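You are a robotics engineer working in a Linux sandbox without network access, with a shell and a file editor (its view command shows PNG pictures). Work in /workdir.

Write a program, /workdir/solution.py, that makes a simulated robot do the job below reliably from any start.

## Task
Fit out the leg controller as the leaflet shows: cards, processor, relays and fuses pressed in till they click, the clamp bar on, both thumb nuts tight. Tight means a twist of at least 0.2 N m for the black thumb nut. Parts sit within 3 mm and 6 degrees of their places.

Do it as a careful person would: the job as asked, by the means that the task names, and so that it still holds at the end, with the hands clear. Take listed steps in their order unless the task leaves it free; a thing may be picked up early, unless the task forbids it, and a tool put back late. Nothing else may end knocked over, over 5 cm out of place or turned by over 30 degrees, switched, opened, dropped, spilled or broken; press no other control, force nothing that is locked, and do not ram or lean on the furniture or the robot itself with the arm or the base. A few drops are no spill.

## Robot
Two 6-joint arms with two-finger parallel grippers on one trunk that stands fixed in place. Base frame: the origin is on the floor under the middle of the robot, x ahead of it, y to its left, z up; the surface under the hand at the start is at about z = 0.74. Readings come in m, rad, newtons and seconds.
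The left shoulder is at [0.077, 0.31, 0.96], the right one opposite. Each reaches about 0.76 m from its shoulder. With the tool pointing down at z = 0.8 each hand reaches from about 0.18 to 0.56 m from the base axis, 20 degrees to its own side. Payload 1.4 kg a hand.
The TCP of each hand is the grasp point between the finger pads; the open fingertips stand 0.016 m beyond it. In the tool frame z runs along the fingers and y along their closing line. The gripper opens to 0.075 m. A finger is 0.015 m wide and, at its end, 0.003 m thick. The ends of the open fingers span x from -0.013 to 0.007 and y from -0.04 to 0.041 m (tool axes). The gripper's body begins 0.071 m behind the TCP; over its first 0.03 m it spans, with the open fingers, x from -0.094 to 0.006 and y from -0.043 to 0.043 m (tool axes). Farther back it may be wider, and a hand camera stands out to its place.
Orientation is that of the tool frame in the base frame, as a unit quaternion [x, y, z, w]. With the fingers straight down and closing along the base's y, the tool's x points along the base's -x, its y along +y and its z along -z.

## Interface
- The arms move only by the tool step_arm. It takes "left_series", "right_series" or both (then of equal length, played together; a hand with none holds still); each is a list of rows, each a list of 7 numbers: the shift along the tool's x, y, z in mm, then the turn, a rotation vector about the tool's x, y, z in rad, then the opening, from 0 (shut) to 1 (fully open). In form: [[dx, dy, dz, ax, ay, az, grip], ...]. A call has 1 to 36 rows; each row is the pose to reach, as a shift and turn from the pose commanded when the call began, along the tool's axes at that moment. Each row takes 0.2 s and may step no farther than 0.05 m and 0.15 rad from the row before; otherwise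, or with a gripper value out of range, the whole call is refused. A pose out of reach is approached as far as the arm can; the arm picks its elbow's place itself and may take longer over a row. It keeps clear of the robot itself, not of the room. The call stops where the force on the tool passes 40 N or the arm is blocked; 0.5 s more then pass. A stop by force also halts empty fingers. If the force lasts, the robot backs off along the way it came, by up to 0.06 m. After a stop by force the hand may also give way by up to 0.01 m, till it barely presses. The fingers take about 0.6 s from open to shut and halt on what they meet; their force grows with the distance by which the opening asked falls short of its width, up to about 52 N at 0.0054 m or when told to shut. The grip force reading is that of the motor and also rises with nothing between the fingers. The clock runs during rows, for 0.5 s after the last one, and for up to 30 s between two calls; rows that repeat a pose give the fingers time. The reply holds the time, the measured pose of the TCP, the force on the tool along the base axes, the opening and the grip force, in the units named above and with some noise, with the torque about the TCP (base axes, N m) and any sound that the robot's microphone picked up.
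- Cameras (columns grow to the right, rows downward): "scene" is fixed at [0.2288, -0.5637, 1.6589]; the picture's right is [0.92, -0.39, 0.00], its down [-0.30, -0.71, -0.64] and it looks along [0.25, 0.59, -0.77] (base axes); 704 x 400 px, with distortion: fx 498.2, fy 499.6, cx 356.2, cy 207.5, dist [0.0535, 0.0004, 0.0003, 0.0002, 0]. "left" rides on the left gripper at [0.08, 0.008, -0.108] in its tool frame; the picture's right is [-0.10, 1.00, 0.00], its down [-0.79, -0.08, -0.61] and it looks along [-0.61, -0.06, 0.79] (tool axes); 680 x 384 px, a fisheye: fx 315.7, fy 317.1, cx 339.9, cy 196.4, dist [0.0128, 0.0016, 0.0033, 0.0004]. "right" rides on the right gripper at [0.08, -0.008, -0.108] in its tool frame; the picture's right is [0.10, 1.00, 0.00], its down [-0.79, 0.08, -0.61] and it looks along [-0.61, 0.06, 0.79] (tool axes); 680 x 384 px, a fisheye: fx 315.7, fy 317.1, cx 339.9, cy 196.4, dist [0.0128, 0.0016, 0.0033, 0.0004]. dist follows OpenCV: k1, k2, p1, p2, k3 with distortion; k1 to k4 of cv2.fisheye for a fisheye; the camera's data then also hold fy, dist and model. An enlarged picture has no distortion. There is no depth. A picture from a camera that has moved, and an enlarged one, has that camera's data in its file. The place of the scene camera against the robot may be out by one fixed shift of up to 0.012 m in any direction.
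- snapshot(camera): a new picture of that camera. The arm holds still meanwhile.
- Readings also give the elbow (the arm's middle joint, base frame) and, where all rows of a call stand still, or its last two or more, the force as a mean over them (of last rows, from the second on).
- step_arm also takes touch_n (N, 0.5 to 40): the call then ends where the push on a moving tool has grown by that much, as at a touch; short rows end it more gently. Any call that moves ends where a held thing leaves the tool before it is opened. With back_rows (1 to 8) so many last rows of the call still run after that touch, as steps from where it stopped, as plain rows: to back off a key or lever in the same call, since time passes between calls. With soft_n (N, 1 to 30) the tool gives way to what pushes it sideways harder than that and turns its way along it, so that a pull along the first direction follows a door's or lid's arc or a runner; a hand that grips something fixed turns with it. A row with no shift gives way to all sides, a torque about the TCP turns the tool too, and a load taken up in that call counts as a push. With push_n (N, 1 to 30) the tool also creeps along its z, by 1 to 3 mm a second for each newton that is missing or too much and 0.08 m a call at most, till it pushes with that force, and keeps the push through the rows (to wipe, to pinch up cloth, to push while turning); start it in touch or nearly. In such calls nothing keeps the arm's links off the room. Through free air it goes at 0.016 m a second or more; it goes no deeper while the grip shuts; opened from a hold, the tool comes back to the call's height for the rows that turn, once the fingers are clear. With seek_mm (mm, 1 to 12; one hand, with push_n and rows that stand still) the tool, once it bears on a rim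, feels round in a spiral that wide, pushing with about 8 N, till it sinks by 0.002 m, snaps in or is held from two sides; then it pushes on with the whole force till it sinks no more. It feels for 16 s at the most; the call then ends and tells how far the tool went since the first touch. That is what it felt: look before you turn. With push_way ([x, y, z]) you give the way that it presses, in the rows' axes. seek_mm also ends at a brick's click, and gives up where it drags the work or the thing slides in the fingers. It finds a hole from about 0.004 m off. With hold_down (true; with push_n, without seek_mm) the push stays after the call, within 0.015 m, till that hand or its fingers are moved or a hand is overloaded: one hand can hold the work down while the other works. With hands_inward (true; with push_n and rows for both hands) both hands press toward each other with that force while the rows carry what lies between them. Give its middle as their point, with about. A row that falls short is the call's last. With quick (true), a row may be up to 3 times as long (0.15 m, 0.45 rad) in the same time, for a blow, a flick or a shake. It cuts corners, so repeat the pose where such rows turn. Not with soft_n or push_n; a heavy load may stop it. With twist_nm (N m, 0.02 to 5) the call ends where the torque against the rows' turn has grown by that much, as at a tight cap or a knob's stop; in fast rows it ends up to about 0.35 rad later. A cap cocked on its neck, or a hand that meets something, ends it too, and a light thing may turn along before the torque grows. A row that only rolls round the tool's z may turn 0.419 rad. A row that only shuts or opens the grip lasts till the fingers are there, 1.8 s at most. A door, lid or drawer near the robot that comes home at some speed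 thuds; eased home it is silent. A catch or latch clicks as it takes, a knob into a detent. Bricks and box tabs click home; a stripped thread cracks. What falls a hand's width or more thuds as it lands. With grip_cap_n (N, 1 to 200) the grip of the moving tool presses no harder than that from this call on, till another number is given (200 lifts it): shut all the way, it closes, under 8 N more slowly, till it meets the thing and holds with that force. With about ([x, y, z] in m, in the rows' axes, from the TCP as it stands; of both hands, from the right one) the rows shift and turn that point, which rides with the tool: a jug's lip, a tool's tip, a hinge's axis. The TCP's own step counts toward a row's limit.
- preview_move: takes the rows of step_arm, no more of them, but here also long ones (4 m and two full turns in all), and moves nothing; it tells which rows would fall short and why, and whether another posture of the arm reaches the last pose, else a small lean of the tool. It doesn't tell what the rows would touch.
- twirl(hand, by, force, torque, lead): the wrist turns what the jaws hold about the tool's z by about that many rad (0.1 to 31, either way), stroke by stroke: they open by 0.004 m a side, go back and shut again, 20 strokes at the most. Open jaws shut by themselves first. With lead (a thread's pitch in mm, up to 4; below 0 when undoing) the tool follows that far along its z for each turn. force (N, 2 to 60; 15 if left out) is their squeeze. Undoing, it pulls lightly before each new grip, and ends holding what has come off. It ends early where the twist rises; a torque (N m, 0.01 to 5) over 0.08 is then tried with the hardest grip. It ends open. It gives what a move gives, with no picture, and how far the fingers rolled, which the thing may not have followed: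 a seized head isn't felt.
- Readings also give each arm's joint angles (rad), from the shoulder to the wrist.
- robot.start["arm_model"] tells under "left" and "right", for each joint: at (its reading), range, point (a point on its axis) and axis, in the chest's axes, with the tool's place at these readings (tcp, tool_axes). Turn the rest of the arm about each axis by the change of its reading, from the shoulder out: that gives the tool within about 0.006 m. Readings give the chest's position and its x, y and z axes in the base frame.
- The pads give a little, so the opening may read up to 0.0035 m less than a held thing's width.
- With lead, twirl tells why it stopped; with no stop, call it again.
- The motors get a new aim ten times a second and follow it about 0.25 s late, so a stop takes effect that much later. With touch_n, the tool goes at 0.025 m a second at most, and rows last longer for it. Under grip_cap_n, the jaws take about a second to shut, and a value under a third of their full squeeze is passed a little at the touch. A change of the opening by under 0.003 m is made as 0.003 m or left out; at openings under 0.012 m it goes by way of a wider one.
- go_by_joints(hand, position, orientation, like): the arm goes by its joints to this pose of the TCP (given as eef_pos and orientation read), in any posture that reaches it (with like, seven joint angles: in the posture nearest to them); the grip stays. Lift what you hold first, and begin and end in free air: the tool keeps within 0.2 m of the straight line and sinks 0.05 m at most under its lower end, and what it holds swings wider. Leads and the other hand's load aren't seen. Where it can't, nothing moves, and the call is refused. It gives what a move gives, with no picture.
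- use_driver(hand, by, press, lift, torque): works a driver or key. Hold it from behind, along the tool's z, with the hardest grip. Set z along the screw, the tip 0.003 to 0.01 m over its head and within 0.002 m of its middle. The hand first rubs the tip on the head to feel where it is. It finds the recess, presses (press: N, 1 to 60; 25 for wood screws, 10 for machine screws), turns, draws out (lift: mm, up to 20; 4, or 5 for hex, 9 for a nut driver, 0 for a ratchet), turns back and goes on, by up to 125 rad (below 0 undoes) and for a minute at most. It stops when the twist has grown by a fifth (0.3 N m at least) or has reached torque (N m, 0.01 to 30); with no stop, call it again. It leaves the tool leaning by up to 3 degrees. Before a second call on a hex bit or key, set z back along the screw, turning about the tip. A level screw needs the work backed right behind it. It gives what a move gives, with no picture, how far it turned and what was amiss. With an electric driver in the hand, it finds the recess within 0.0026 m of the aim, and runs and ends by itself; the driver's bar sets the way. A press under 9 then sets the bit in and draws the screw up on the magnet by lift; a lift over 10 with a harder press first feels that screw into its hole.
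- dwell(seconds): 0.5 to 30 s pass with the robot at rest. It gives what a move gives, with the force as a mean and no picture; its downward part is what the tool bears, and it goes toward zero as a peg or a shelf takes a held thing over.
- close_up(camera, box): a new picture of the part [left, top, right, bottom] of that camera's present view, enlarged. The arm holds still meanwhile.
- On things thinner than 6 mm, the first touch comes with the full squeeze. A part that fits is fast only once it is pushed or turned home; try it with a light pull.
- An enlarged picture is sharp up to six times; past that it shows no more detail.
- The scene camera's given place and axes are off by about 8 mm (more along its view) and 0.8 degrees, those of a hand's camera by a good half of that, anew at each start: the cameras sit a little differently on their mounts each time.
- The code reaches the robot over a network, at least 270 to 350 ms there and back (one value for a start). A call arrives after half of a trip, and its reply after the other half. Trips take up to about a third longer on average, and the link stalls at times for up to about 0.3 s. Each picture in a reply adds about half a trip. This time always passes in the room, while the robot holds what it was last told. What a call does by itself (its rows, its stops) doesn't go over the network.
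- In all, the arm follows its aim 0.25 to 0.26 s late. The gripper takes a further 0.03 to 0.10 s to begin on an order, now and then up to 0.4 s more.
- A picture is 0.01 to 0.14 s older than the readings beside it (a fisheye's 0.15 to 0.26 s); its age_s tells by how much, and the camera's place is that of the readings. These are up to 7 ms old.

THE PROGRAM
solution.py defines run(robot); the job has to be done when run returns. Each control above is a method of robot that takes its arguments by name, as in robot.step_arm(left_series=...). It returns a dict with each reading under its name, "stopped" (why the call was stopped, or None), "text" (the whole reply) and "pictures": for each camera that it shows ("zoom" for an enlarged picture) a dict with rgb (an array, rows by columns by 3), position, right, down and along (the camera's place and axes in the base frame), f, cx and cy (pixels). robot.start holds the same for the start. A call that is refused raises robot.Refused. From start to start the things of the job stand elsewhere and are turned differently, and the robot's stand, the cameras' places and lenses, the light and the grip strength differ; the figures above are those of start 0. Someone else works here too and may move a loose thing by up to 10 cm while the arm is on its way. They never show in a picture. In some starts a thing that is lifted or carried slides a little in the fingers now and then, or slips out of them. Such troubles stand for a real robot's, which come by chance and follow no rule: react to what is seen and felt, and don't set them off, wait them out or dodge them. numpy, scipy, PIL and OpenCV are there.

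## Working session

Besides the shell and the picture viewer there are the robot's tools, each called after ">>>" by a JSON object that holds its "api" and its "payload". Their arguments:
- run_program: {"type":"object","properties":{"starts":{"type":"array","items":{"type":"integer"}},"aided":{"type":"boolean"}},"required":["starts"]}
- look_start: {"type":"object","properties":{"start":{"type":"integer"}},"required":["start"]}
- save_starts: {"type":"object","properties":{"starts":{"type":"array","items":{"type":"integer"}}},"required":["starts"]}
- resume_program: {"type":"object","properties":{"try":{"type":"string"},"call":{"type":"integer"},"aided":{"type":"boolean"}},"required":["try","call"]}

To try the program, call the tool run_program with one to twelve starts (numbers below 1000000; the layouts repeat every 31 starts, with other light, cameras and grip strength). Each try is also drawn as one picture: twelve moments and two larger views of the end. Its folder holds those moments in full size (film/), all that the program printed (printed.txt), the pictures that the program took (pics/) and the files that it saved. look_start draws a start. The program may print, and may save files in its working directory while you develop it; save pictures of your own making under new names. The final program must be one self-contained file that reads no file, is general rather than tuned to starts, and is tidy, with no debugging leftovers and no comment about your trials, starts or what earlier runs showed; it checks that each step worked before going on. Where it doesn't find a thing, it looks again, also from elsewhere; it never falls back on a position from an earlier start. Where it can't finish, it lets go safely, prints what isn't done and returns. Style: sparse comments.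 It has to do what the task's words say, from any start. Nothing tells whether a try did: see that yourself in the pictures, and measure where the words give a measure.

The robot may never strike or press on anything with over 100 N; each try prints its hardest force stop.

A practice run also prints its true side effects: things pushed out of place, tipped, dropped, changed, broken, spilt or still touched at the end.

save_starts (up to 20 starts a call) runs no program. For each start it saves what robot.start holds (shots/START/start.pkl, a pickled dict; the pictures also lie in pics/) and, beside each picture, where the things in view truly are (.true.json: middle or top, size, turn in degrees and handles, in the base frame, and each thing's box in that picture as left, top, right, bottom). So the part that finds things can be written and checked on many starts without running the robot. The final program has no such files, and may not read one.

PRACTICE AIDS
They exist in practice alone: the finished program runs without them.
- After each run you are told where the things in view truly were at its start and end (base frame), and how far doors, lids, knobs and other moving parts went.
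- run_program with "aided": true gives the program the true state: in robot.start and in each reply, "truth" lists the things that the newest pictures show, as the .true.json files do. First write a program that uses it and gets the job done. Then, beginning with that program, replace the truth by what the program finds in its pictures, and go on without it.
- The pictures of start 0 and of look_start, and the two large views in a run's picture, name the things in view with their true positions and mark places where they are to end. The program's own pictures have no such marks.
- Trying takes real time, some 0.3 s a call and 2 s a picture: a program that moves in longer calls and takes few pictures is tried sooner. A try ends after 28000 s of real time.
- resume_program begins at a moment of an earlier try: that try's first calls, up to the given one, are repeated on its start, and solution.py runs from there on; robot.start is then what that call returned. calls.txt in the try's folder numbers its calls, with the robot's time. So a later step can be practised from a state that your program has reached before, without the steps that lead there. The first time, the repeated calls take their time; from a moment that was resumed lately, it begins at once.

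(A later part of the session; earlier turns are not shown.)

```bash
cd /workdir; cat src/50_world.py src/55_grasps.py
```

```text
# ---------------------------------------------------------------- what lies where

BENCH = (290, -660), (810, 680)
MARK_COLOURS = {CHASSIS: ('pcb', PCB_TOP), CARD_BOARD: ('mat', 11), FUSE_BOARD: ('mat', 11)}
LOOKALIKES = {'green': ('pcb', 'green'), 'red': ('red', 'orange'), 'orange': ('orange', 'red', 'brass'),
              'yellow': ('yellow', 'brass'), 'dark': MATERIALS}
WHITE = 200.0
VIEW_PLAY = 0.7


class Part:
    def __init__(self, kind, T, score):
        self.kind, self.model, self.T, self.score = kind, kind.model, T, score
        self.arm = self.held = self.width = self.seat = None
        self.doubt, self.tried = 1.0, []

    @property
    def pose(self):
        if self.arm:
            return self.arm.pose @ self.held
        return self.T

    @property
    def centre(self):
        return apply(self.pose, self.model.centre)


class World:
    def __init__(self):
        self.estimate = Estimate()
        self.parts = []
        self.fixtures = []

    @property
    def chassis(self):
        return self.estimate.place(CHASSIS)

    def loose(self, kind=None):
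        return [p for p in self.parts if p.arm is None and p.seat is None and kind in (None, p.kind)]

    def missing(self, kind):
        return len(kind.seats) - sum(p.kind is kind for p in self.parts)

    def marks(self):
        return [(model, self.estimate.place(model)) for model in self.estimate.found]

    def things(self, without=(), near=None, reach=70):
        """(model, pose) of all things but those named, or of those near a point."""
        out = [(model, T) for model, T in self.marks() + self.fixtures if model not in without]
        out += [(p.model, p.pose if p.seat is None else self.chassis @ p.seat) for p in self.parts if p not in without]
        return [(m, T) for m, T in out if near is None or norm(apply(T, m.centre) - near) < m.radius + reach]

    def find_mark(self, model, view):
        """Search one view for the chassis or a board that is not known yet."""
        colour, height = MARK_COLOURS[model]
        ground = Ground(view, *BENCH, TABLE + height, 4.0)
        for other, T in self.marks():
            ground.open *= 1 - ground.cover(other, T, 8)
        if ground.mask(colour).sum() * 16 < 9000:
            return False
        starts = flat_guesses(model, colour, [ground], TABLE, 4)
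        if not starts:
            return False
        held = stiffness(4, 20) if model is CHASSIS else stiffness([0.5, 0.5, 4], [12, 12, 2])
        starts = [shifted(T, d) for T in starts for d in ([0, 0, 0], [9, 0, 0], [-9, 0, 0], [0, 9, 0], [0, -9, 0])]
        fit = best_fit(model, starts, [view], error=12, held=held, count=400)
        if fit.quality < 0.45 or fit.seen < 120 or overlap(model, fit.T, colour, view)[0] < 0.55:
            return False
        if model is not CHASSIS:
            twin = FUSE_BOARD if model is CARD_BOARD else CARD_BOARD
            if fit_pose(twin, fit.T, [view], error=2, held=held, count=400).quality > fit.quality - 0.08:
                return False
        self.estimate.add(model, fit.T)
        view.arm.correct(model, fit, view)
        view.arm.settled = True
        return True

    def find_leaflet(self, views):
        grounds = [Ground(view, *BENCH, TABLE, 6.0) for view in views]
        for ground in grounds:
            for model, T in self.marks():
                ground.open *= 1 - ground.cover(model, T, 8)
        fits = [fit_pose(LEAFLET, T, views, self.marks(), 30, stiffness([1, 1, 8], [25, 25, 2]), play=2)
                for T in flat_guesses(LEAFLET_FOOT, 'white', grounds, TABLE, 3)]
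        fits = sorted((fit for fit in fits if fit.quality > 0.4), key=lambda fit: -fit.quality * fit.seen)
        self.fixtures = [(LEAFLET, fit.T) for fit in fits[:1]]

    def take_bearings(self, view):
        """Correct the estimate by the marks in a new view."""
        arm = view.arm
        if not arm.settled:
            if CHASSIS in self.estimate.found:
                self.recover(CHASSIS, view)
            else:
                self.find_mark(CHASSIS, view)
            if not arm.settled:
                return
            self.white_balance(view)
        for model, T in self.marks():
            if view.inside(view.project(apply(T, model.wire(12.0)))[0]).mean() > 0.15:
                arm.locate(model, view, self.things([model], apply(T, model.centre), 140))

    def review(self, views):
        """Put earlier views right by what is known now."""
        for view in views:
            self.estimate.moved(view.arm.hand, np.ones(6))
            view.T = view.arm.pose_at(view.q) @ view.arm.mount
            self.take_bearings(view)
            self.estimate.moved(view.arm.hand, np.ones(6))

    def recover(self, model, view):
        """Find a known mark again where the arm's or the mark's place is far out."""
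        colour, height = MARK_COLOURS[model]
        known = self.estimate.place(model)
        ground = Ground(view, known[:2, 3] - 260, known[:2, 3] + 260, TABLE + height, 4.0)
        starts = [T for T in flat_guesses(model, colour, [ground], TABLE, 4) if angle(T[:3, :3], known[:3, :3]) < 1]
        starts = [shifted(T, d) for T in starts + [known]
                  for d in ([0, 0, 0], [9, 0, 0], [-9, 0, 0], [0, 9, 0], [0, -9, 0])]
        fit = best_fit(model, starts, [view], self.things([model]), error=12, held=stiffness(4, 20), count=400)
        if fit.quality < 0.45 or fit.seen < 100:
            return False
        view.arm.correct(model, fit, view)
        view.arm.settled = True
        return True

    def white_balance(self, view):
        spots = np.array([(x + a, y + b, z) for x, y, z in CARD_SEATS for a in (-4, 4) for b in range(-20, 21, 4)])
        uv = view.project(apply(self.chassis, spots))[0]
        uv = uv[view.inside(uv, 2) & (view.cast(self.marks(), uv)[1] == MAT['white'])]
        if len(uv) > 15:
            view.arm.white = np.median(view.sample(uv[None])[0], axis=0) / view.gain
            view.arm.gain = np.clip(WHITE / view.arm.white, 0.75, 1.8)
            view.balance(view.arm.gain)

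    def score(self, kind, fit, others):
        """How well a fitted pose agrees with the pictures' edges and colours, and with resting on something."""
        shares, areas = np.array([overlap(kind.model, fit.T, kind.colours[0], v, others) for v in fit.views]).T
        return fit.quality * float(shares @ areas / (areas.sum() + 20)) * self.rests(kind, fit.T, others)

    def rests(self, kind, T, others):
        if T[2, 3] > TABLE + 110 or any(p.arm and norm(p.centre - T[:3, 3]) < 60 for p in self.parts):
            return 1.0
        pts = kind.model.wire(3.0)
        world = apply(T, pts)
        gaps = np.min([world[:, 2] - TABLE] + [m.distance(apply(inv(S), world)) for m, S in others], axis=0)
        sunk = -min(gaps[pts[:, 2] >= 0].min(), (world[:, 2] - TABLE).min())
        return float(step(sunk, 9, 2.5) * step(gaps.min(), 12, 3)) * 0.7 + 0.3

    def best_views(self, point, views, others, count=3):
        """Up to `count` views that show a point large, unhidden and from different sides."""
        rated = []
        ring = np.array([[0, 0, 8], [12, 0, 6], [-12, 0, 6], [0, 12, 6], [0, -12, 6]])
        for view in views:
            uv, depth = view.project(point + ring)
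            shown = view.inside(uv, 3) & (view.cast(others, uv)[0] > depth - 15)
            if shown.mean() > 0.5:
                rated.append((shown.mean() ** 2 * view.f / depth[0], unit(view.T[:3, 3] - point), view))
        out = []
        while rated and len(out) < count:
            _, way, view = rated.pop(int(np.argmax([r[0] for r in rated])))
            out.append(view)
            rated = [(worth * (0.5 + 0.5 * step(norm(w - way), 0.05, 0.4)), w, v) for worth, w, v in rated]
        return out

    def recognise(self, kind, point, views, others, starts=()):
        """The part of that kind near the point, as it fits best; its doubt is how near another way of lying comes."""
        starts = list(starts)
        for view in views[:2]:
            starts += guesses(kind.model, kind.colours, view, point, others, reach=kind.model.radius / 3, keep=7)
        found = self.candidates(kind, starts, views, others)
        if found[0].score > 0.12:
            starts = kind.tumbled(kind.laid_flat(found[0].T))
            if np.abs(found[0].T[2, :3]).max() < math.cos(12 * DEG):
                starts += kind.tumbled(found[0].T)
            found += self.candidates(kind, starts, views, others)
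        best = max(found, key=lambda part: part.score)
        best.doubt = max([0] + [p.score / (best.score + 1e-6) for p in found if kind.turn(p.T, best.T) > 25 * DEG])
        return best

    def candidates(self, kind, starts, views, others):
        rough = [fit_pose(kind.model, T, views, others, 5, stiffness(15, 6), 90, finest=1, play=VIEW_PLAY)
                 for T in starts]
        kept = []
        for fit in sorted(rough, key=lambda fit: -self.score(kind, fit, others)):
            if len(kept) < 4 and all(kind.turn(fit.T, k.T) > 6 * DEG or norm(fit.centre - k.centre) > 2 for k in kept):
                kept.append(fit)
        return sorted((self.refine(kind, fit.T, fit.views, others) for fit in kept), key=lambda part: -part.score)

    def refine(self, kind, T, views, others, error=2.0):
        fit = fit_pose(kind.model, T, views, others, error, stiffness(10, 4), 160, play=VIEW_PLAY)
        return Part(kind, fit.T, self.score(kind, fit, others))

    def find_in_holders(self, views, kinds):
        for kind, board, place in HOLDERS:
            if kind in kinds and self.missing(kind) and board in self.estimate.found:
                T = self.estimate.place(board) @ pose(None, place)
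                centre = apply(T, kind.model.centre)
                others = self.things(near=centre)
                shown = self.best_views(centre, views, others)
                if shown and all(norm(p.centre - centre) > 10 for p in self.parts):
                    part = self.refine(kind, T, shown, others, 3)
                    DEBUG and print('   holder', kind.name, centre.round(), round(part.score, 2))
                    if part.score > 0.27:
                        self.parts.append(part)

    def unexplained(self, ground, colour):
        covered = np.zeros(ground.open.shape, np.uint8)
        for model, T in self.things():
            if model is CHASSIS or model not in MARK_COLOURS:
                covered |= ground.cover(model, T, 2, LOOKALIKES.get(colour, ()) if model is CHASSIS else None)
        return ground.open * (1 - covered)

    def lift(self, point, colour, views):
        """Slide a point along the best view's ray to where the other views have that colour, too."""
        eye = views[0].T[:3, 3]
        floor = TABLE + (PCB_TOP if np.all(np.abs(apply(inv(self.chassis), point)[:2]) < [120, 75]) else 0)
        heights = floor + np.arange(4, 42, 2.0)
        along = eye + (point - eye) * ((heights - eye[2]) / (point[2] - eye[2]))[:, None]
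        cloud = along[:, None] + np.array(list(itertools.product((-9, -3, 3, 9), (-9, -3, 3, 9), (0,))))
        agree = sum(v.mask(colour, v.project(cloud)[0], v.level_for(point, 3)).mean(1) for v in views)
        weight = np.exp(12 * (agree - agree.max()) - 0.5 * ((heights - floor - 18) / 12) ** 2)
        return weight @ along / weight.sum()

    def refresh(self, views, but=()):
        """Put the loose parts that the views show right, and forget those that are gone."""
        for part in self.loose():
            others = self.things([part], part.centre)
            shown = self.best_views(part.centre, views, others)
            if part not in but and part.kind is not BARS and len(shown) > 1:
                found = self.refine(part.kind, part.T, shown, others, 4)
                if found.score < 0.2:
                    self.parts.remove(part)
                elif found.score > part.score - 0.1:
                    part.T, part.score = found.T, found.score

    def find_bar(self, views, grounds):
        for start in flat_guesses(BAR, 'orange', grounds, TABLE + 15, 1):
            centre = apply(start, BAR.centre)
            others = self.things(near=centre, reach=130)
            shown = [self.best_views(apply(start, [x, 0, 8]), views, others, 2) for x in (-90, 0, 90)]
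            shown = list(dict.fromkeys(v for some in shown for v in some))
            starts = [shifted(start, start[:3, :3] @ [x, 0, z]) for x in (-12, 0, 12) for z in (-12, 4)]
            fit = best_fit(BAR, starts, shown, others, error=9, held=stiffness([3, 3, 5], 12), play=VIEW_PLAY)
            score = self.score(BARS, fit, others) if shown else 0
            if score > 0.25:
                self.parts.append(Part(BARS, fit.T, score))

    def find_parts(self, views, low, high, kinds=KINDS):
        """Add the parts that show in the views, between two corners, and are not known yet."""
        grounds = [Ground(view, low, high, TABLE + 18, 2.0) for view in views]
        if BARS in kinds and self.missing(BARS):
            self.find_bar(views, grounds)
        self.find_in_holders(views, kinds)
        kinds = [k for k in kinds if k is not BARS]
        for colour in dict.fromkeys(k.colours[0] for k in kinds):
            masks, spent = None, np.ones(grounds[0].open.shape, np.float32)
            for _ in range(9):
                wanted = [k for k in kinds if k.colours[0] == colour and self.missing(k)]
                if not wanted:
                    break
                masks = masks or [g.mask(colour) for g in grounds]
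                opens = [self.unexplained(g, colour) for g in grounds]
                evidence = cv2.GaussianBlur(sum(m * o for m, o in zip(masks, opens)), (0, 0), 3)
                evidence *= spent / (cv2.GaussianBlur(sum(g.open for g in grounds), (0, 0), 3) + 0.3)
                at = np.unravel_index(evidence.argmax(), evidence.shape)
                if evidence[at] < 0.12:
                    break
                point = grounds[0].point(at)
                others = self.things(near=point)
                shown = self.best_views(point, views, others)
                cv2.circle(spent, (int(at[1]), int(at[0])), 7, 0, -1)
                if shown:
                    point = self.lift(point, colour, shown)
                    found = [self.recognise(k, point, shown, others) for k in wanted]
                    part = max(found, key=lambda p: p.score)
                    DEBUG and print('   cand', colour, point.round(), round(float(evidence[at]), 2), len(shown), [round(float(p.score), 2) for p in found])
                    if part.score > 0.25:
                        self.parts.append(part)
# ---------------------------------------------------------------- grasps, and the way from hand to hand

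HANDOVER_COST = 3.0
RELEASE = 4.0    # how far each finger opens to let go


class Grasps:
    """Poses of the tool in a part's frame; alike ones are of the same `sort`."""

    def __init__(self, T, width, cost, lever, sort):
        self.T, self.width, self.cost, self.lever, self.sort = T, width, cost, lever, sort

    def __len__(self):
        return len(self.cost)

    def __getitem__(self, i):
        return Grasps(self.T[i], self.width[i], self.cost[i], self.lever[i], self.sort[i])

    def costing(self, cost):
        return Grasps(self.T, self.width, cost, self.lever, self.sort)

    @staticmethod
    def joined(sets):
        return Grasps(*[np.concatenate([getattr(g, a) for g in sets]) for a in ('T', 'width', 'cost', 'lever', 'sort')])

    def under(self, symmetries):
        return Grasps.joined([Grasps(S @ self.T, self.width, self.cost, self.lever, self.sort * 32 + k)
                              for k, S in enumerate(symmetries)])

    def varied(self, count):
        """The cheapest grasp of each sort, cheapest first."""
        order = np.argsort(self.cost, kind='stable')[:np.isfinite(self.cost).sum()]
        return self[order[np.sort(np.unique(self.sort[order], return_index=True)[1])[:count]]]


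def face_grasps(kind, number, axis, ranges, cost):
    low, high = np.array(ranges, float).T
    middle, width, across = (low + high) / 2, high[axis] - low[axis], np.eye(3)[axis]
    lines = [np.linspace(a, b, min(int((b - a) / 1.5), 60) + 1) if k != axis and b - a > 2 else [(a + b) / 2]
             for k, (a, b) in enumerate(ranges)]
    face = np.array(list(itertools.product(*lines))) - middle
    pitch = max(3.0, (high - low).max() / 16)
    wire, sets = kind.model.wire(2.5), []
    for k, side in itertools.product(range(24), (1, -1)):
        R = frame(rot(across * k * 15 * DEG) @ np.roll(across, 1), side * across)
        x, _, z = (face @ R).T
        reach = x.max() // pitch + 2
        spots = np.array([(a, 0, z.min() + depth - TIP_Z) for a in np.arange(-reach, reach + 1) * pitch
                          for depth in (5, 6.2, 7.4, 8.6, 10, 12, 14, 17, 20, 24, 28) if depth < np.ptp(z) + 8])
        x, z = x - spots[:, :1], z - spots[:, 2:]
        touched = (z < TIP_Z - 1.2) & (z > -12) & (x < FINGER_EDGE - 1.2) & (x > swept_edge(z) + 1.6)
        share = touched / (touched.sum(1, keepdims=True) + 1e-9)
        centre = share @ face
        size = np.sqrt(np.maximum(share @ (face * face).sum(1) - (centre * centre).sum(1), 0))
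        finger, body = hand_distance(((wire - middle) @ R)[None] - spots[:, None], width)
        i = np.flatnonzero((size > 1.9) & (finger.min(1) > -0.75) & (body.min(1) > 8))
        lever = np.linalg.norm((centre[i] + middle - kind.model.centre * EZ)[:, :2] * (1 - across[:2]), axis=1)
        costs = cost + 3 * np.maximum(1 - size[i] / 5, 0) + 0.6 * np.linalg.norm(centre[i], axis=1) / kind.model.radius
        place = np.round(centre[i] @ R / (2 * pitch)) @ [1, 0, 40] + 400
        sets.append(Grasps(poses_of(np.tile(R, (len(i), 1, 1)), middle + spots[i] @ R.T), np.full(len(i), width),
                           costs, lever, ((number * 24 + k) * 2 + (side > 0)) * 1000 + place.astype(int)))
    return Grasps.joined(sets)


@functools.lru_cache(None)
def grasps_of(kind):
    return Grasps.joined([face_grasps(kind, number, *face) for number, face in enumerate(kind.faces)])


def posture_costs(arm, poses, ways=()):
    """What it costs the arm to reach each pose and to leave it by the given shifts; inf where it cannot."""
    margin = arm.joints(poses)[1]
    for way in ways:
        margin = np.minimum(margin, arm.joints(poses_of(poses[:, :3, :3], poses[:, :3, 3] + way))[1] + 0.04)
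    return np.where(margin > 0.06, 8 * np.maximum(0.25 - margin, 0), np.inf)


def way_up(poses):
    """The steepest direction that lies between the fingers."""
    y = poses[..., :3, 1]
    return unit(EZ - y * y[..., 2:] - 0.01 * poses[..., :3, 2])


def pick_costs(arm, heights, poses, widths):
    """What it costs to shut the fingers at each pose, and how far each finger should stand off beforehand."""
    ways = way_up(poses)
    cost = posture_costs(arm, poses, [45 * ways, 45 * EZ]) + 3 * poses[:, 2, 1] ** 2 + 0.4 * (1 + poses[:, 2, 2])
    i = np.flatnonzero(np.isfinite(cost) & (poses[:, 2, 2] < 0.05) & (ways[:, 2] > 0.5))
    i = i[heights.above(hand_at(poses[i], widths[i] + 4, TIP_POINTS)).min(1) > 0.4]
    cost[i] += heights.crowding(poses[i], widths[i] + 8)
    i = i[np.isfinite(cost[i])]
    play, stand_off = np.full(len(poses), -1.0), np.zeros(len(poses))
    for spare in (2.0, 3.0, 4.5, 7.0):
        room = np.minimum(heights.room(poses[i], widths[i] + 2 * spare) + 0.3, spare - 0.5)
        better = i[room > play[i]]
        play[better], stand_off[better] = room[room > play[i]], spare
        i = i[(room >= spare - 0.5)]
    i = np.flatnonzero(play > 0)
    aslant = i[ways[i, 2] < 0.98]
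    for back in (6, 14, 28):
        raised = poses_of(poses[aslant, :3, :3], poses[aslant, :3, 3] + back * ways[aslant])
        play[aslant[heights.room(raised, widths[aslant] + 2 * stand_off[aslant]) < 0]] = -1
    cost[i] += 0.6 * np.maximum(1.5 - heights.above(hand_at(poses[i], widths[i] + 2 * stand_off[i],
                                                             FINGER_POINTS)).min(1), 0)
    return np.where(play > 0, cost + np.interp(play, [0.3, 1.3, 2.4, 4, 5.3], [5, 2.2, 0.9, 0.2, 0]), np.inf), stand_off


def seat_costs(arm, heights, kind, seat, grasps):
    """What it costs to set a part on a seat with each grasp, for each way round that it fits."""
    poses = (seat @ kind.symmetries[:, None] @ grasps.T).reshape(-1, 4, 4)
    widths = np.tile(grasps.width, len(kind.symmetries))
    cost = np.full(len(poses), np.inf)
    i = np.flatnonzero(poses[:, 2, 2] < 0.05)
    cost[i] = posture_costs(arm, poses[i], [EZ * (kind.travel + 25), 35 * way_up(poses[i])]) + 3 * (1 + poses[i, 2, 2])
    i = np.flatnonzero(np.isfinite(cost))
    i = i[heights.above(hand_at(poses[i], widths[i], TIP_POINTS)).min(1) > 1.5]
    cost[i] += heights.crowding(poses[i], widths[i] + 2 * RELEASE)
    play = np.minimum(heights.room(poses[i], widths[i] + 2 * RELEASE) + 1, heights.room(poses[i], widths[i]))
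    play[heights.above(hand_at(poses[i], widths[i], FINGER_POINTS)).min(1, initial=np.inf) < 1.5] = -1
    cost[i] += np.where(play > 0, np.interp(play, [1, 2, 3, 5], [2.5, 1, 0.4, 0]), np.inf)
    return cost.reshape(len(kind.symmetries), -1) + grasps.cost + grasps.lever * kind.fussiness


def handover_costs(grasp, takers):
    """What it costs to take a part, with each of several grasps, from a hand that holds it so."""
    play = hands_apart(grasp.T, grasp.width, takers.T, takers.width, RELEASE)
    return np.where(play > 1.5, HANDOVER_COST + np.interp(play, [1.5, 3, 6], [3, 1, 0]), np.inf)


TURNS = Rotation.random(500, random_state=1).as_matrix()
MEETING_PLACES = np.array(list(itertools.product((340, 400, 460), (-90, 0, 90), (860, 930))), float)


def meeting(giver, taker, heights, held, taken):
    """The pose of a part at which one hand can take it from the other, and what that costs."""
    def costs(poses):
        cost = 0.008 * (poses[:, 2, 3] - TABLE - 100)
        for arm, grasp in ((giver, held), (taker, taken)):
            tool = poses @ grasp.T
            cost += posture_costs(arm, tool, [-55 * tool[:, :3, 2]]) + 0.5 * np.maximum(tool[:, 2, 2], 0)
        for i in np.argsort(cost)[:min(40, np.isfinite(cost).sum())]:
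            tools = np.array([backed(poses[i] @ g.T, d) for g in (held, taken) for d in (0, 55)])
            pts = hand_at(tools, 50, HAND_POINTS)
            links = [arm_links(arm.hand, arm.joints_at(T)[0]) for arm, T in ((giver, tools[0]), (taker, tools[2]))]
            if heights.above(pts, 14).min() > 25 and pts[..., 0].min() > 200 and \
                    np.linalg.norm(links[0][:, None] - links[1], axis=2).min() > 130:
                return poses[i], cost[i]
        return None, np.inf

    T, cost = costs(poses_of(np.repeat(TURNS, len(MEETING_PLACES), 0), np.tile(MEETING_PLACES, (len(TURNS), 1))))
    jitter = np.random.default_rng(0).normal(size=(400, 6)) * (np.arange(400) > 0)[:, None]
    for scale in (1.0, 0.5) * (T is not None):
        T, cost = costs(poses_of(Rotation.from_rotvec(jitter[:, :3] * 0.2 * scale).as_matrix() @ T[:3, :3],
                                 T[:3, 3] + jitter[:, 3:] * 20 * scale))
    return T, max(cost, 0)


class Route:
    """The cheapest ways to get a part of one kind onto one of the given seats."""

    def __init__(self, arms, heights, kind, seats):
        self.arms, self.heights, self.kind, self.seats = arms, heights, kind, seats
        self.grasps = grasps_of(kind)
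        self.direct = {arm: self.seat_costs(arm, self.grasps).min((0, 1)) for arm in arms}
        self.ends = {}

    def other(self, arm):
        return self.arms[1 - self.arms.index(arm)]

    def seat_costs(self, arm, grasps):
        return np.array([seat_costs(arm, self.heights, self.kind, seat, grasps) for seat in self.seats])

    def all_round(self, grasps, count):
        grasps = grasps.varied(count)
        return grasps.under(self.kind.symmetries).varied(2 * count) if self.kind.round else grasps

    def takers(self, arm, handovers):
        """Grasps of this arm with what it costs to finish from each, with so many more handovers."""
        if (arm, handovers) not in self.ends:
            if handovers == 0:
                ends = self.all_round(self.grasps.costing(self.direct[arm]), 260)
            else:
                onward = self.takers(self.other(arm), handovers - 1)[:120]
                ends = self.all_round(self.grasps, 500)
                ends = ends[np.random.default_rng(0).permutation(len(ends))[:150]]
                cost = [(handover_costs(ends[i], onward) + onward.cost).min(initial=np.inf) for i in range(len(ends))]
                ends = ends.costing(ends.cost + cost + 1).varied(150)
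            self.ends[arm, handovers] = ends
        return self.ends[arm, handovers]

    def handover(self, giver, holds, bound):
        """The cheapest of these holds to be handed on, if under `bound`: (cost, hold, the taker's grasp, where)."""
        best, taker = (bound, None, None, None), self.other(giver)
        for more in range(3):
            if not len(holds) or holds.cost[0] + (HANDOVER_COST + 1) * (more + 1) > best[0]:
                break
            takers, pairs = self.takers(taker, more), []
            limit = best[0]
            for i in range(len(holds)):
                some = np.flatnonzero(holds.cost[i] + HANDOVER_COST + takers.cost < limit)
                costs = holds.cost[i] + handover_costs(holds[i], takers[some]) + takers.cost[some]
                pairs += [(costs[j], i, some[j]) for j in np.argsort(costs)[:8] if costs[j] < limit]
                limit = min(limit, costs.min(initial=np.inf) + 3)
            for cost, i, j in sorted(pairs)[:25]:
                if cost + 0.5 < best[0]:
                    T, extra = meeting(giver, taker, self.heights, holds[i], takers[j])
                    if cost + extra < best[0]:
                        best = cost + extra, holds[i], takers[j], T
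        return best

    def start(self, part, heights, shunned=()):
        """The cheapest way to pick the part up: (cost, arm, grasp, how far the fingers stand off)."""
        grasps = self.grasps.under(self.kind.symmetries) if self.kind.round else self.grasps
        poses, options, picks = part.pose @ grasps.T, [(np.inf, None, None)], {}
        for arm in self.arms:
            cost = pick_costs(arm, heights, poses, grasps.width)[0]
            for tried in shunned:
                cost += 1.5 * ((np.einsum('nij,ij->n', poses[:, :3, :3], tried[:3, :3]) > 2.8) &
                               (np.linalg.norm(poses[:, :3, 3] - tried[:3, 3], axis=1) < 12))
            total = cost + np.resize(self.direct[arm], len(cost))
            options.append((total.min(), arm, grasps[total.argmin()]))
            picks[arm] = grasps.costing(cost + grasps.cost).varied(120)
        for arm in self.arms:
            cost, hold, _, _ = self.handover(arm, picks[arm], min(option[0] for option in options))
            if hold is not None:
                options.append((cost, arm, hold))
        return min(options, key=lambda option: option[0])
```

```bash
cd /workdir; cat src/60_moves.py src/65_hands.py src/70_job.py
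```

```text
# ---------------------------------------------------------------- getting about, and looking round

PARKED = {hand: ik(hand, pose(DOWN, [270, SIDE[hand] * 450, 980]))[0] for hand in HANDS}
UNKNOWN = Model([box((350, 800), (-600, 600), (TABLE, TABLE + STUD_TOP), 'mat')])
SURVEY = [(500, 30), (430, 110), (610, 110), (610, 300), (430, 300), (430, 490), (610, 490)]


class Scout:
    def __init__(self, robot):
        self.world = World()
        self.arms = [Arm(robot, hand, self.world.estimate) for hand in HANDS]
        self.random = np.random.default_rng(0)

    def other(self, arm):
        return self.arms[1 - self.arms.index(arm)]

    def heights(self, *without):
        things = self.world.things([*without, *(arm.part for arm in self.arms)])
        return Heights(things if self.world.parts else things + [(UNKNOWN, np.eye(4))])

    def clearances(self, arm, heights, way):
        """How far the hand and its load stay from everything, along a way through joint readings."""
        qs = np.vstack([np.linspace(a, b, int(np.abs(b - a).max() / 0.04) + 2) for a, b in zip(way, way[1:])])
        poses = np.array([arm.pose_at(q) for q in qs])
        pts = hand_at(poses, max(arm.gap, arm.opening), HAND_POINTS)
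        if arm.part:
            pts = np.concatenate([pts, spread(poses @ arm.part.held, arm.part.model.wire(8.0))], 1)
        other = self.other(arm)
        finger, body = hand_distance(apply(inv(other.pose), pts), other.gap)
        links = np.array([arm_links(arm.hand, q) for q in qs])[:, :, None] - arm_links(other.hand, other.q)
        free = np.minimum.reduce([heights.above(pts, 14), finger, body, pts[..., 0] - 90]).min(1)
        if other.part:
            free = np.minimum(free, np.linalg.norm(pts - other.part.centre, axis=2).min(1) - 15)
        return np.minimum(free, np.linalg.norm(links, axis=3).min((1, 2)) - 100), poses[:, :3, 3]

    def travel(self, arm, goal, hold=3):
        """Go to the given joint readings, over and round all that is in the way."""
        heights, start, up = self.heights(), ik(arm.hand, arm.aim)[0], np.array([0, -1.0, 0, 0, 0, 0])
        ways = [[start, goal]]
        for d in (0.12, 0.25, 0.45):
            ways += [[start, (start + goal) / 2 + d * up, goal], [start, start + d * up, goal + d * up, goal]]
        back = [arm.joints_at(backed(arm.pose_at(q), 60)) for q in (start, goal)]
        (out, _), (back_in, _) = [(q, m) if m > 0 else (end, 0) for (q, m), end in zip(back, (start, goal))]
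        for d in (0, 0.25, 0.45):
            ways.append([start, out, out + d * up, back_in + d * up, back_in, goal])
        ways.append([start, out, out + 0.3 * up, PARKED[arm.hand], back_in + 0.3 * up, back_in, goal])
        shortfalls = []
        for way in ways:
            free, path = self.clearances(arm, heights, way)
            need = np.minimum.reduce([np.full(len(free), 22.0)] + [
                free[k] - 2 + 0.2 * np.linalg.norm(path - path[k], axis=1) for k in (0, -1)])
            shortfalls.append((need - free).max())
            if shortfalls[-1] <= 0:
                break
        DEBUG and len(shortfalls) > 1 and print('      way', np.round(shortfalls))
        if min(shortfalls) > 14:
            raise Trouble(f'the {arm.hand} arm has no free way')
        arm.sweep(ways[int(np.argmin(shortfalls))][1:], hold)

    def go(self, arm, T, hold=3):
        q, margin = arm.joints_at(T)
        if margin < -0.02:
            raise Trouble(f'a place is out of the {arm.hand} arm\'s reach')
        self.travel(arm, q, hold)

    def park(self, arm):
        if np.abs(arm.q - PARKED[arm.hand]).max() > 0.15:
            self.travel(arm, PARKED[arm.hand], hold=0)

    def look(self, arm, point=None, radius=None):
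        view = arm.look(point, radius)
        self.world.take_bearings(view)
        return view

    def view_of(self, point, distance, radius=None, earlier=(), arms=None):
        """Take a picture of a place with the free hand that is best put for it."""
        heights, eyes = self.heights(), [view.T[:3, 3] for view in earlier]
        options = [(*vantage(arm, heights, point, distance, eyes), arm) for arm in arms or self.arms if not arm.part]
        q, _, arm = min(options, key=lambda o: o[1] - 0.005 * SIDE[o[2].hand] * point[1])
        if q is None:
            raise Trouble('a place cannot be looked at')
        self.park(self.other(arm))
        arm.opening = FULL_GAP
        self.travel(arm, q)
        return self.look(arm, point, radius) if radius else self.look(arm)

    def ready(self):
        """Learn where each camera sits, and clear the table."""
        unsure = [arm for arm in self.arms if not arm.calibrate()]
        for arm in self.arms:
            self.park(arm)
        for arm in unsure:
            for x, y in SURVEY[::-1]:
                self.view_of(np.array([x, SIDE[arm.hand] * y, TABLE]), 320, arms=[arm])
                if arm.calibrate():
                    break
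            self.park(arm)

    def survey(self, wander=0.0):
        """Look over the whole bench, and note what is found."""
        world, views = self.world, []
        for arm in sorted(self.arms, key=lambda a: -np.abs(a.q - PARKED[a.hand]).max()):
            for k, (x, y) in enumerate(SURVEY):
                point = np.append([x, SIDE[arm.hand] * y] + wander * self.random.uniform(-1, 1, 2), TABLE + 15)
                views.append(self.view_of(point, 320 if k else 370, earlier=views[-1:] * (wander > 0), arms=[arm]))
                for board in (CARD_BOARD, FUSE_BOARD):
                    if arm.settled and board not in world.estimate.found:
                        world.find_mark(board, views[-1])
        if not all(arm.settled for arm in self.arms):
            raise Trouble('the chassis was not found')
        world.estimate.fix(CHASSIS)
        world.review(views)
        if not world.fixtures:
            world.find_leaflet(views)
        world.refresh(views)
        world.find_parts(views, *BENCH)

    def search_near(self, point, reach):
        views = []
        for x, y in ((-1, 0), (0, 1), (1, 0), (0, -1)):
            views.append(self.view_of(np.append(point[:2] + 0.4 * reach * np.array([x, y]), TABLE + 15),
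                                      200 + reach, earlier=views))
        self.world.refresh(views)
        self.world.find_parts(views, point[:2] - reach - 40, point[:2] + reach + 40)

    def inspect(self, part):
        """Look at a loose part closely from several sides, till it is sure how it lies."""
        world, views, kind = self.world, [], part.kind
        centre = part.centre
        while len(views) < 2 or (len(views) < 4 and (found.score < 0.35 or found.doubt > 0.88)):
            views.append(self.view_of(centre, 170 + part.model.radius, 45 + part.model.radius, views))
            if len(views) > 1:
                others = world.things([part], centre, 50 + part.model.radius)
                if kind is BARS:
                    found = world.refine(kind, part.T, views, others, 8)
                    found.doubt = 0
                else:
                    found = world.recognise(kind, centre, views, others, [part.T])
                DEBUG and print('    inspect', kind.name, round(found.score, 2), round(found.doubt, 2), fmt(found.T), round(kind.turn(found.T, part.T) / DEG), (found.centre - centre).round(1))
                if found.score < 0.1:
                    break
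        if found.score < 0.22:
            world.parts.remove(part)
            raise Lost(f'the {kind.name} is not where it was', centre)
        part.T, part.score = found.T, found.score
        world.refresh(views, [part])
        world.find_parts(views, centre[:2] - 70, centre[:2] + 70)
# ---------------------------------------------------------------- taking, handing on and letting go

class Handler(Scout):
    def surroundings(self, part, arm):
        """What may hide or border on a part, as this arm's camera sees it."""
        other = self.other(arm)
        hands = [(gripper_model(round(other.gap * 2) / 2), other.pose)] * (norm(other.pose[:3, 3] - part.centre) < 250)
        return self.world.things([part], part.centre, 90 + part.model.radius) + hands

    def sight(self, part, T, view, error):
        """The part's pose in a view, if it is near T; T itself where too little of it shows."""
        model, others = part.model, self.surroundings(part, view.arm)
        for starts, reach in (([T], error), (around(T, view, 7), 8), (around(T, view, 14), 9)):
            fit = best_fit(model, starts, [view], others, reach, held=stiffness(1.5, [reach / 2, reach / 2, reach / 3]))
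            share, area = overlap(model, fit.T, part.kind.colours[0], view, others)
            DEBUG and print('    sight', round(fit.quality, 2), round(fit.seen), round(share, 2), round(area), (fit.centre - apply(T, model.centre)).round(1), round(part.kind.turn(fit.T, T) / DEG, 1))
            if fit.seen > 25 and fit.quality * (0.5 + 0.5 * share) > 0.3:
                return fit.T
            if area < 60 and fit.seen < 60:
                return T
        raise Trouble(f'the {part.kind.name} does not show as expected')

    def close_in(self, arm, part, T, grasp, way, error):
        """Bring the open fingers round a part that is near the pose T, by sight; gives its pose."""
        kind, radius = part.kind, None if part.kind is BARS else 95
        T = self.sight(part, T, self.look(arm, (T @ grasp.T)[:3, 3], radius), error)
        arm.line(shifted(T @ grasp.T, 20 * way), 5, hold=2)
        T = self.sight(part, T, self.look(arm, (T @ grasp.T)[:3, 3], radius), 2.5)
        goal = T @ grasp.T
        arm.line(goal, 2, hold=1)
        arm.settle(goal)
        if norm(arm.pose[:3, 3] - goal[:3, 3]) > 3:
            raise Trouble(f'the fingers did not get round the {kind.name}')
        return T

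    def shut_on(self, arm, part, T, grasp):
        """Shut the fingers on a part at the pose T, which they set square and in their middle."""
        arm.grip(0)
        DEBUG and print('    shut', round(arm.gap, 1), grasp.width)
        if arm.gap < 0.4 * grasp.width:
            raise Trouble(f'the fingers missed the {part.kind.name}')
        held, planned = inv(arm.pose) @ T, inv(grasp.T)
        held = turned(held, np.cross(held[:3, :3] @ grasp.T[:3, 1], EY), np.zeros(3))
        held[1, 3] = planned[1, 3]
        part.arm, part.held, part.width, arm.part = arm, held, grasp.width, part

    def drop_record(self, arm):
        part, arm.part = arm.part, None
        if part:
            part.T, part.arm = part.pose, None

    def check_hold(self, part, view=None, error=2.5):
        """See how the part sits in the fingers."""
        arm, kind, world = part.arm, part.kind, self.world
        if arm.gap > 1:
            view = view or self.look(arm, arm.pose[:3, 3], 70 if kind is not BARS else None)
            others = self.surroundings(part, arm)
            y = arm.pose[:3, 1]
            free = np.eye(3) - np.outer(y, y)
            held = np.linalg.inv(np.block([[(0.6 * DEG) ** 2 * free + (3 * error * DEG) ** 2 * np.outer(y, y), 0 * free],
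                                           [0 * free, error ** 2 * free + 0.4 ** 2 * np.outer(y, y)]]))
            fit = fit_pose(part.model, part.pose, [view], others, error, held)
            T, score = fit.T, world.score(kind, fit, others)
            if score < 0.35:
                starts = around(part.pose, view, 4) + [turned(part.pose, y * a * DEG, arm.pose[:3, 3]) for a in (-20, 20)]
                found = (world.candidates(kind, starts, [view], others)[0] if kind is BARS else
                         world.recognise(kind, part.centre, [view], others, starts))
                if found.score > 1.25 * score:
                    T, score = found.T, found.score
            DEBUG and print('    hold', round(fit.quality, 2), round(score, 2), fmt(inv(part.pose) @ T), round(arm.gap, 1))
            if score > 0.15:
                part.held = inv(arm.pose) @ T
                if not part.width - 4 < arm.gap < part.width + 1:
                    part.width = arm.gap + 1
                return
            if arm.gap > 0.5 * part.width:
                raise Trouble(f'the {kind.name} does not show in the fingers')
        self.drop_record(arm)
        world.parts.remove(part)
        raise Lost(f'the {kind.name} has left the fingers', part.centre)

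    def let_go(self, arm, width, distance=40):
        """Open the fingers a little and draw them away."""
        arm.play(arm.straight(arm.reading, 3) + [arm.reading])
        self.drop_record(arm)
        arm.grip(width + 2 * RELEASE)
        start = arm.pose
        self.withdraw(arm, way_up(start), distance)

    def withdraw(self, arm, way, distance):
        start = arm.pose
        steps = [d for d in (1, 3, 6, 10, 15, 21, 28, 36, 45, 55) if d < distance] + [distance]
        aims = [shifted(start, d * way) for d in steps]
        arm.play([arm.command(T) for T in aims if arm.joints_at(T)[1] > -0.03] or [arm.aim])

    def pick(self, part, arm, grasp):
        goal = part.T @ grasp.T
        way = way_up(goal)
        stand_off = pick_costs(arm, self.heights(part), goal[None], np.array([grasp.width]))[1][0]
        part.tried.append(goal)
        self.park(self.other(arm))
        arm.opening = min(grasp.width + 2 * stand_off, FULL_GAP)
        self.go(arm, shifted(goal, 45 * way))
        part.T = self.close_in(arm, part, part.T, grasp, way, 4)
        self.shut_on(arm, part, part.T, grasp)
        self.withdraw(arm, EZ, 45)
        arm.play([arm.aim] * 2)
        self.check_hold(part)

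    def hand_over(self, part, grasp, T):
        giver, taker = part.arm, self.other(part.arm)
        self.park(taker)
        self.go(giver, T @ inv(part.held))
        before, width = part.held, part.width
        self.check_hold(part)
        if norm(apply(inv(before) @ part.held, part.model.centre) - part.model.centre) > 1.5:
            return
        goal = part.pose @ grasp.T
        taker.opening = min(grasp.width + 2 * RELEASE, FULL_GAP)
        self.go(taker, backed(goal, 55))
        try:
            T = self.close_in(taker, part, part.pose, grasp, -goal[:3, 2], 6)
            self.shut_on(taker, part, T, grasp)
        except Trouble:
            taker.grip(grasp.width + 2 * RELEASE)
            self.withdraw(taker, -taker.pose[:3, 2], 55)
            raise
        giver.part = None
        giver.grip(width + 2 * RELEASE)
        self.withdraw(giver, -giver.pose[:3, 2], 55)
        self.park(giver)
        taker.play([taker.aim])
        self.check_hold(part)
# ---------------------------------------------------------------- the job

class Fitter(Handler):
    def free_seats(self, kind):
        taken = [p.seat[:3, 3] for p in self.world.parts if p.seat is not None]
        return [seat for seat in kind.seats if all(norm(seat[:3, 3] - t) > 1 for t in taken)]

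    def route(self, kind, seats, part):
        return Route(self.arms, self.heights(part), kind, [self.world.chassis @ seat for seat in seats])

    def fetch(self, kind, seats):
        """Pick up a part of that kind."""
        world = self.world
        for attempt in range(3):
            if not world.loose(kind):
                self.survey(wander=50)
        if not world.loose(kind):
            raise Trouble(f'no {kind.name} was found')
        part = min(world.loose(kind), key=lambda p: (len(p.tried), -p.centre[2]))
        self.inspect(part)
        cost, arm, grasp = self.route(kind, seats, part).start(part, self.heights(part), part.tried)
        DEBUG and print('  plan', kind.name, round(cost, 1), arm and (arm.hand, fmt(grasp.T), grasp.width, fmt(part.T @ grasp.T)))
        if arm is None:
            part.tried.append(np.eye(4))
            raise Trouble(f'the {kind.name} cannot be gripped')
        self.pick(part, arm, grasp)
        return part

    def bring(self, part, seats):
        """Hand the part on till it is held so that it can go onto a seat; gives that seat."""
        kind = part.kind
        route = self.route(kind, seats, part)
        for _ in range(6):
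            T = inv(part.held)
            lever = norm((T[:3, 3] + 8 * T[:3, 2])[:2] * (1 - T[:2, 1] ** 2))
            hold = Grasps(T[None], *np.array([[part.width], [0], [lever], [0]]))
            direct = route.seat_costs(part.arm, hold)[:, :, 0]
            cost, _, grasp, place = route.handover(part.arm, hold, direct.min())
            DEBUG and print('  bring', part.arm.hand, round(direct.min(), 1), round(cost, 1), grasp is not None and (fmt(grasp.T), fmt(place)))
            if grasp is not None:
                self.hand_over(part, grasp, place)
            elif np.isfinite(cost):
                i, k = np.unravel_index(direct.argmin(), direct.shape)
                return seats[i] @ kind.symmetries[k]
            else:
                break
        raise Trouble(f'the {kind.name} is held awkwardly')

    def tool_at(self, part, seat, offset):
        return self.world.chassis @ seat @ pose(None, offset) @ inv(part.held)

    def offset(self, part, seat):
        """Look how the held part stands to its seat."""
        view = self.look(part.arm, apply(self.world.chassis @ seat, [0, 0, 10]), 100 if part.kind is not BARS else None)
        self.check_hold(part, view, 1.5)
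        D = inv(self.world.chassis @ seat) @ part.pose
        DEBUG and print('    offset', fmt(D))
        return D[:3, 3]

    def hover(self, part, seat):
        arm, travel = part.arm, part.kind.travel
        self.park(self.other(arm))
        self.go(arm, self.tool_at(part, seat, [0, 0, travel + 25]))
        self.offset(part, seat)
        arm.line(self.tool_at(part, seat, [0, 0, travel + 6]), 3, hold=2)
        self.offset(part, seat)

    def enter(self, part, seat):
        """Set the part's pins into their slots."""
        arm, travel = part.arm, part.kind.travel
        for _ in range(4):
            arm.line(self.tool_at(part, seat, [0, 0, travel + 3]), 1.5, hold=1)
            arm.settle(self.tool_at(part, seat, [0, 0, travel + 3]))
            lead = (arm.aim[:3, 3] - arm.reading[:3, 3]) * [1, 1, 0]
            arm.line(shifted(self.tool_at(part, seat, [0, 0, travel - 6.5]), lead), 1, hold=1)
            for _ in range(2):
                off = self.offset(part, seat)
                if off[2] < travel - 0.8 and norm(off[:2]) < 2:
                    return
                pull = -unit(off[:2]) * (norm(off[:2]) + 9)
                aims = [arm.command(self.tool_at(part, seat, [*(off[:2] + s * pull), travel - 6.5]))
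                        for s in np.linspace(0.2, 1, 16)]
                arm.play(arm.straight(aims[0], 3) + aims + aims[-1:])
            off = self.offset(part, seat)
            if off[2] < travel - 0.8 and norm(off[:2]) < 2:
                return
            arm.line(self.tool_at(part, seat, [*off[:2], travel + 6]), 2)
        raise Trouble(f'the {part.kind.name} does not find its slots')

    def press(self, part, seat):
        arm = part.arm
        arm.heard = ''
        for force in (6, 11, 16, 21, 26, 31):
            goal = arm.pressing(self.tool_at(part, seat, [0, 0, 0]), -force * EZ, (self.world.chassis @ seat)[:3, 3])
            arm.play(arm.straight(goal, 4) + [goal] * 2)
            DEBUG and print('    press', force, fmt(inv(self.world.chassis @ seat) @ part.pose), arm.force, arm.heard)
            if arm.heard:
                break

    def plug_in(self, kind, seats):
        part = next((arm.part for arm in self.arms if arm.part), None) or self.fetch(kind, seats)
        seat = self.bring(part, seats)
        self.hover(part, seat)
        self.enter(part, seat)
        self.press(part, seat)
        arm = part.arm
        self.let_go(arm, part.width)
        part.seat = seat
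        arm.play([arm.aim] * 2)
        view = self.look(arm, part.centre, 100)
        fit = fit_pose(part.model, self.world.chassis @ seat, [view], self.surroundings(part, arm), 4, stiffness(3, 3))
        DEBUG and print('  seated', round(fit.quality, 2), fmt(inv(self.world.chassis @ seat) @ fit.T))
```

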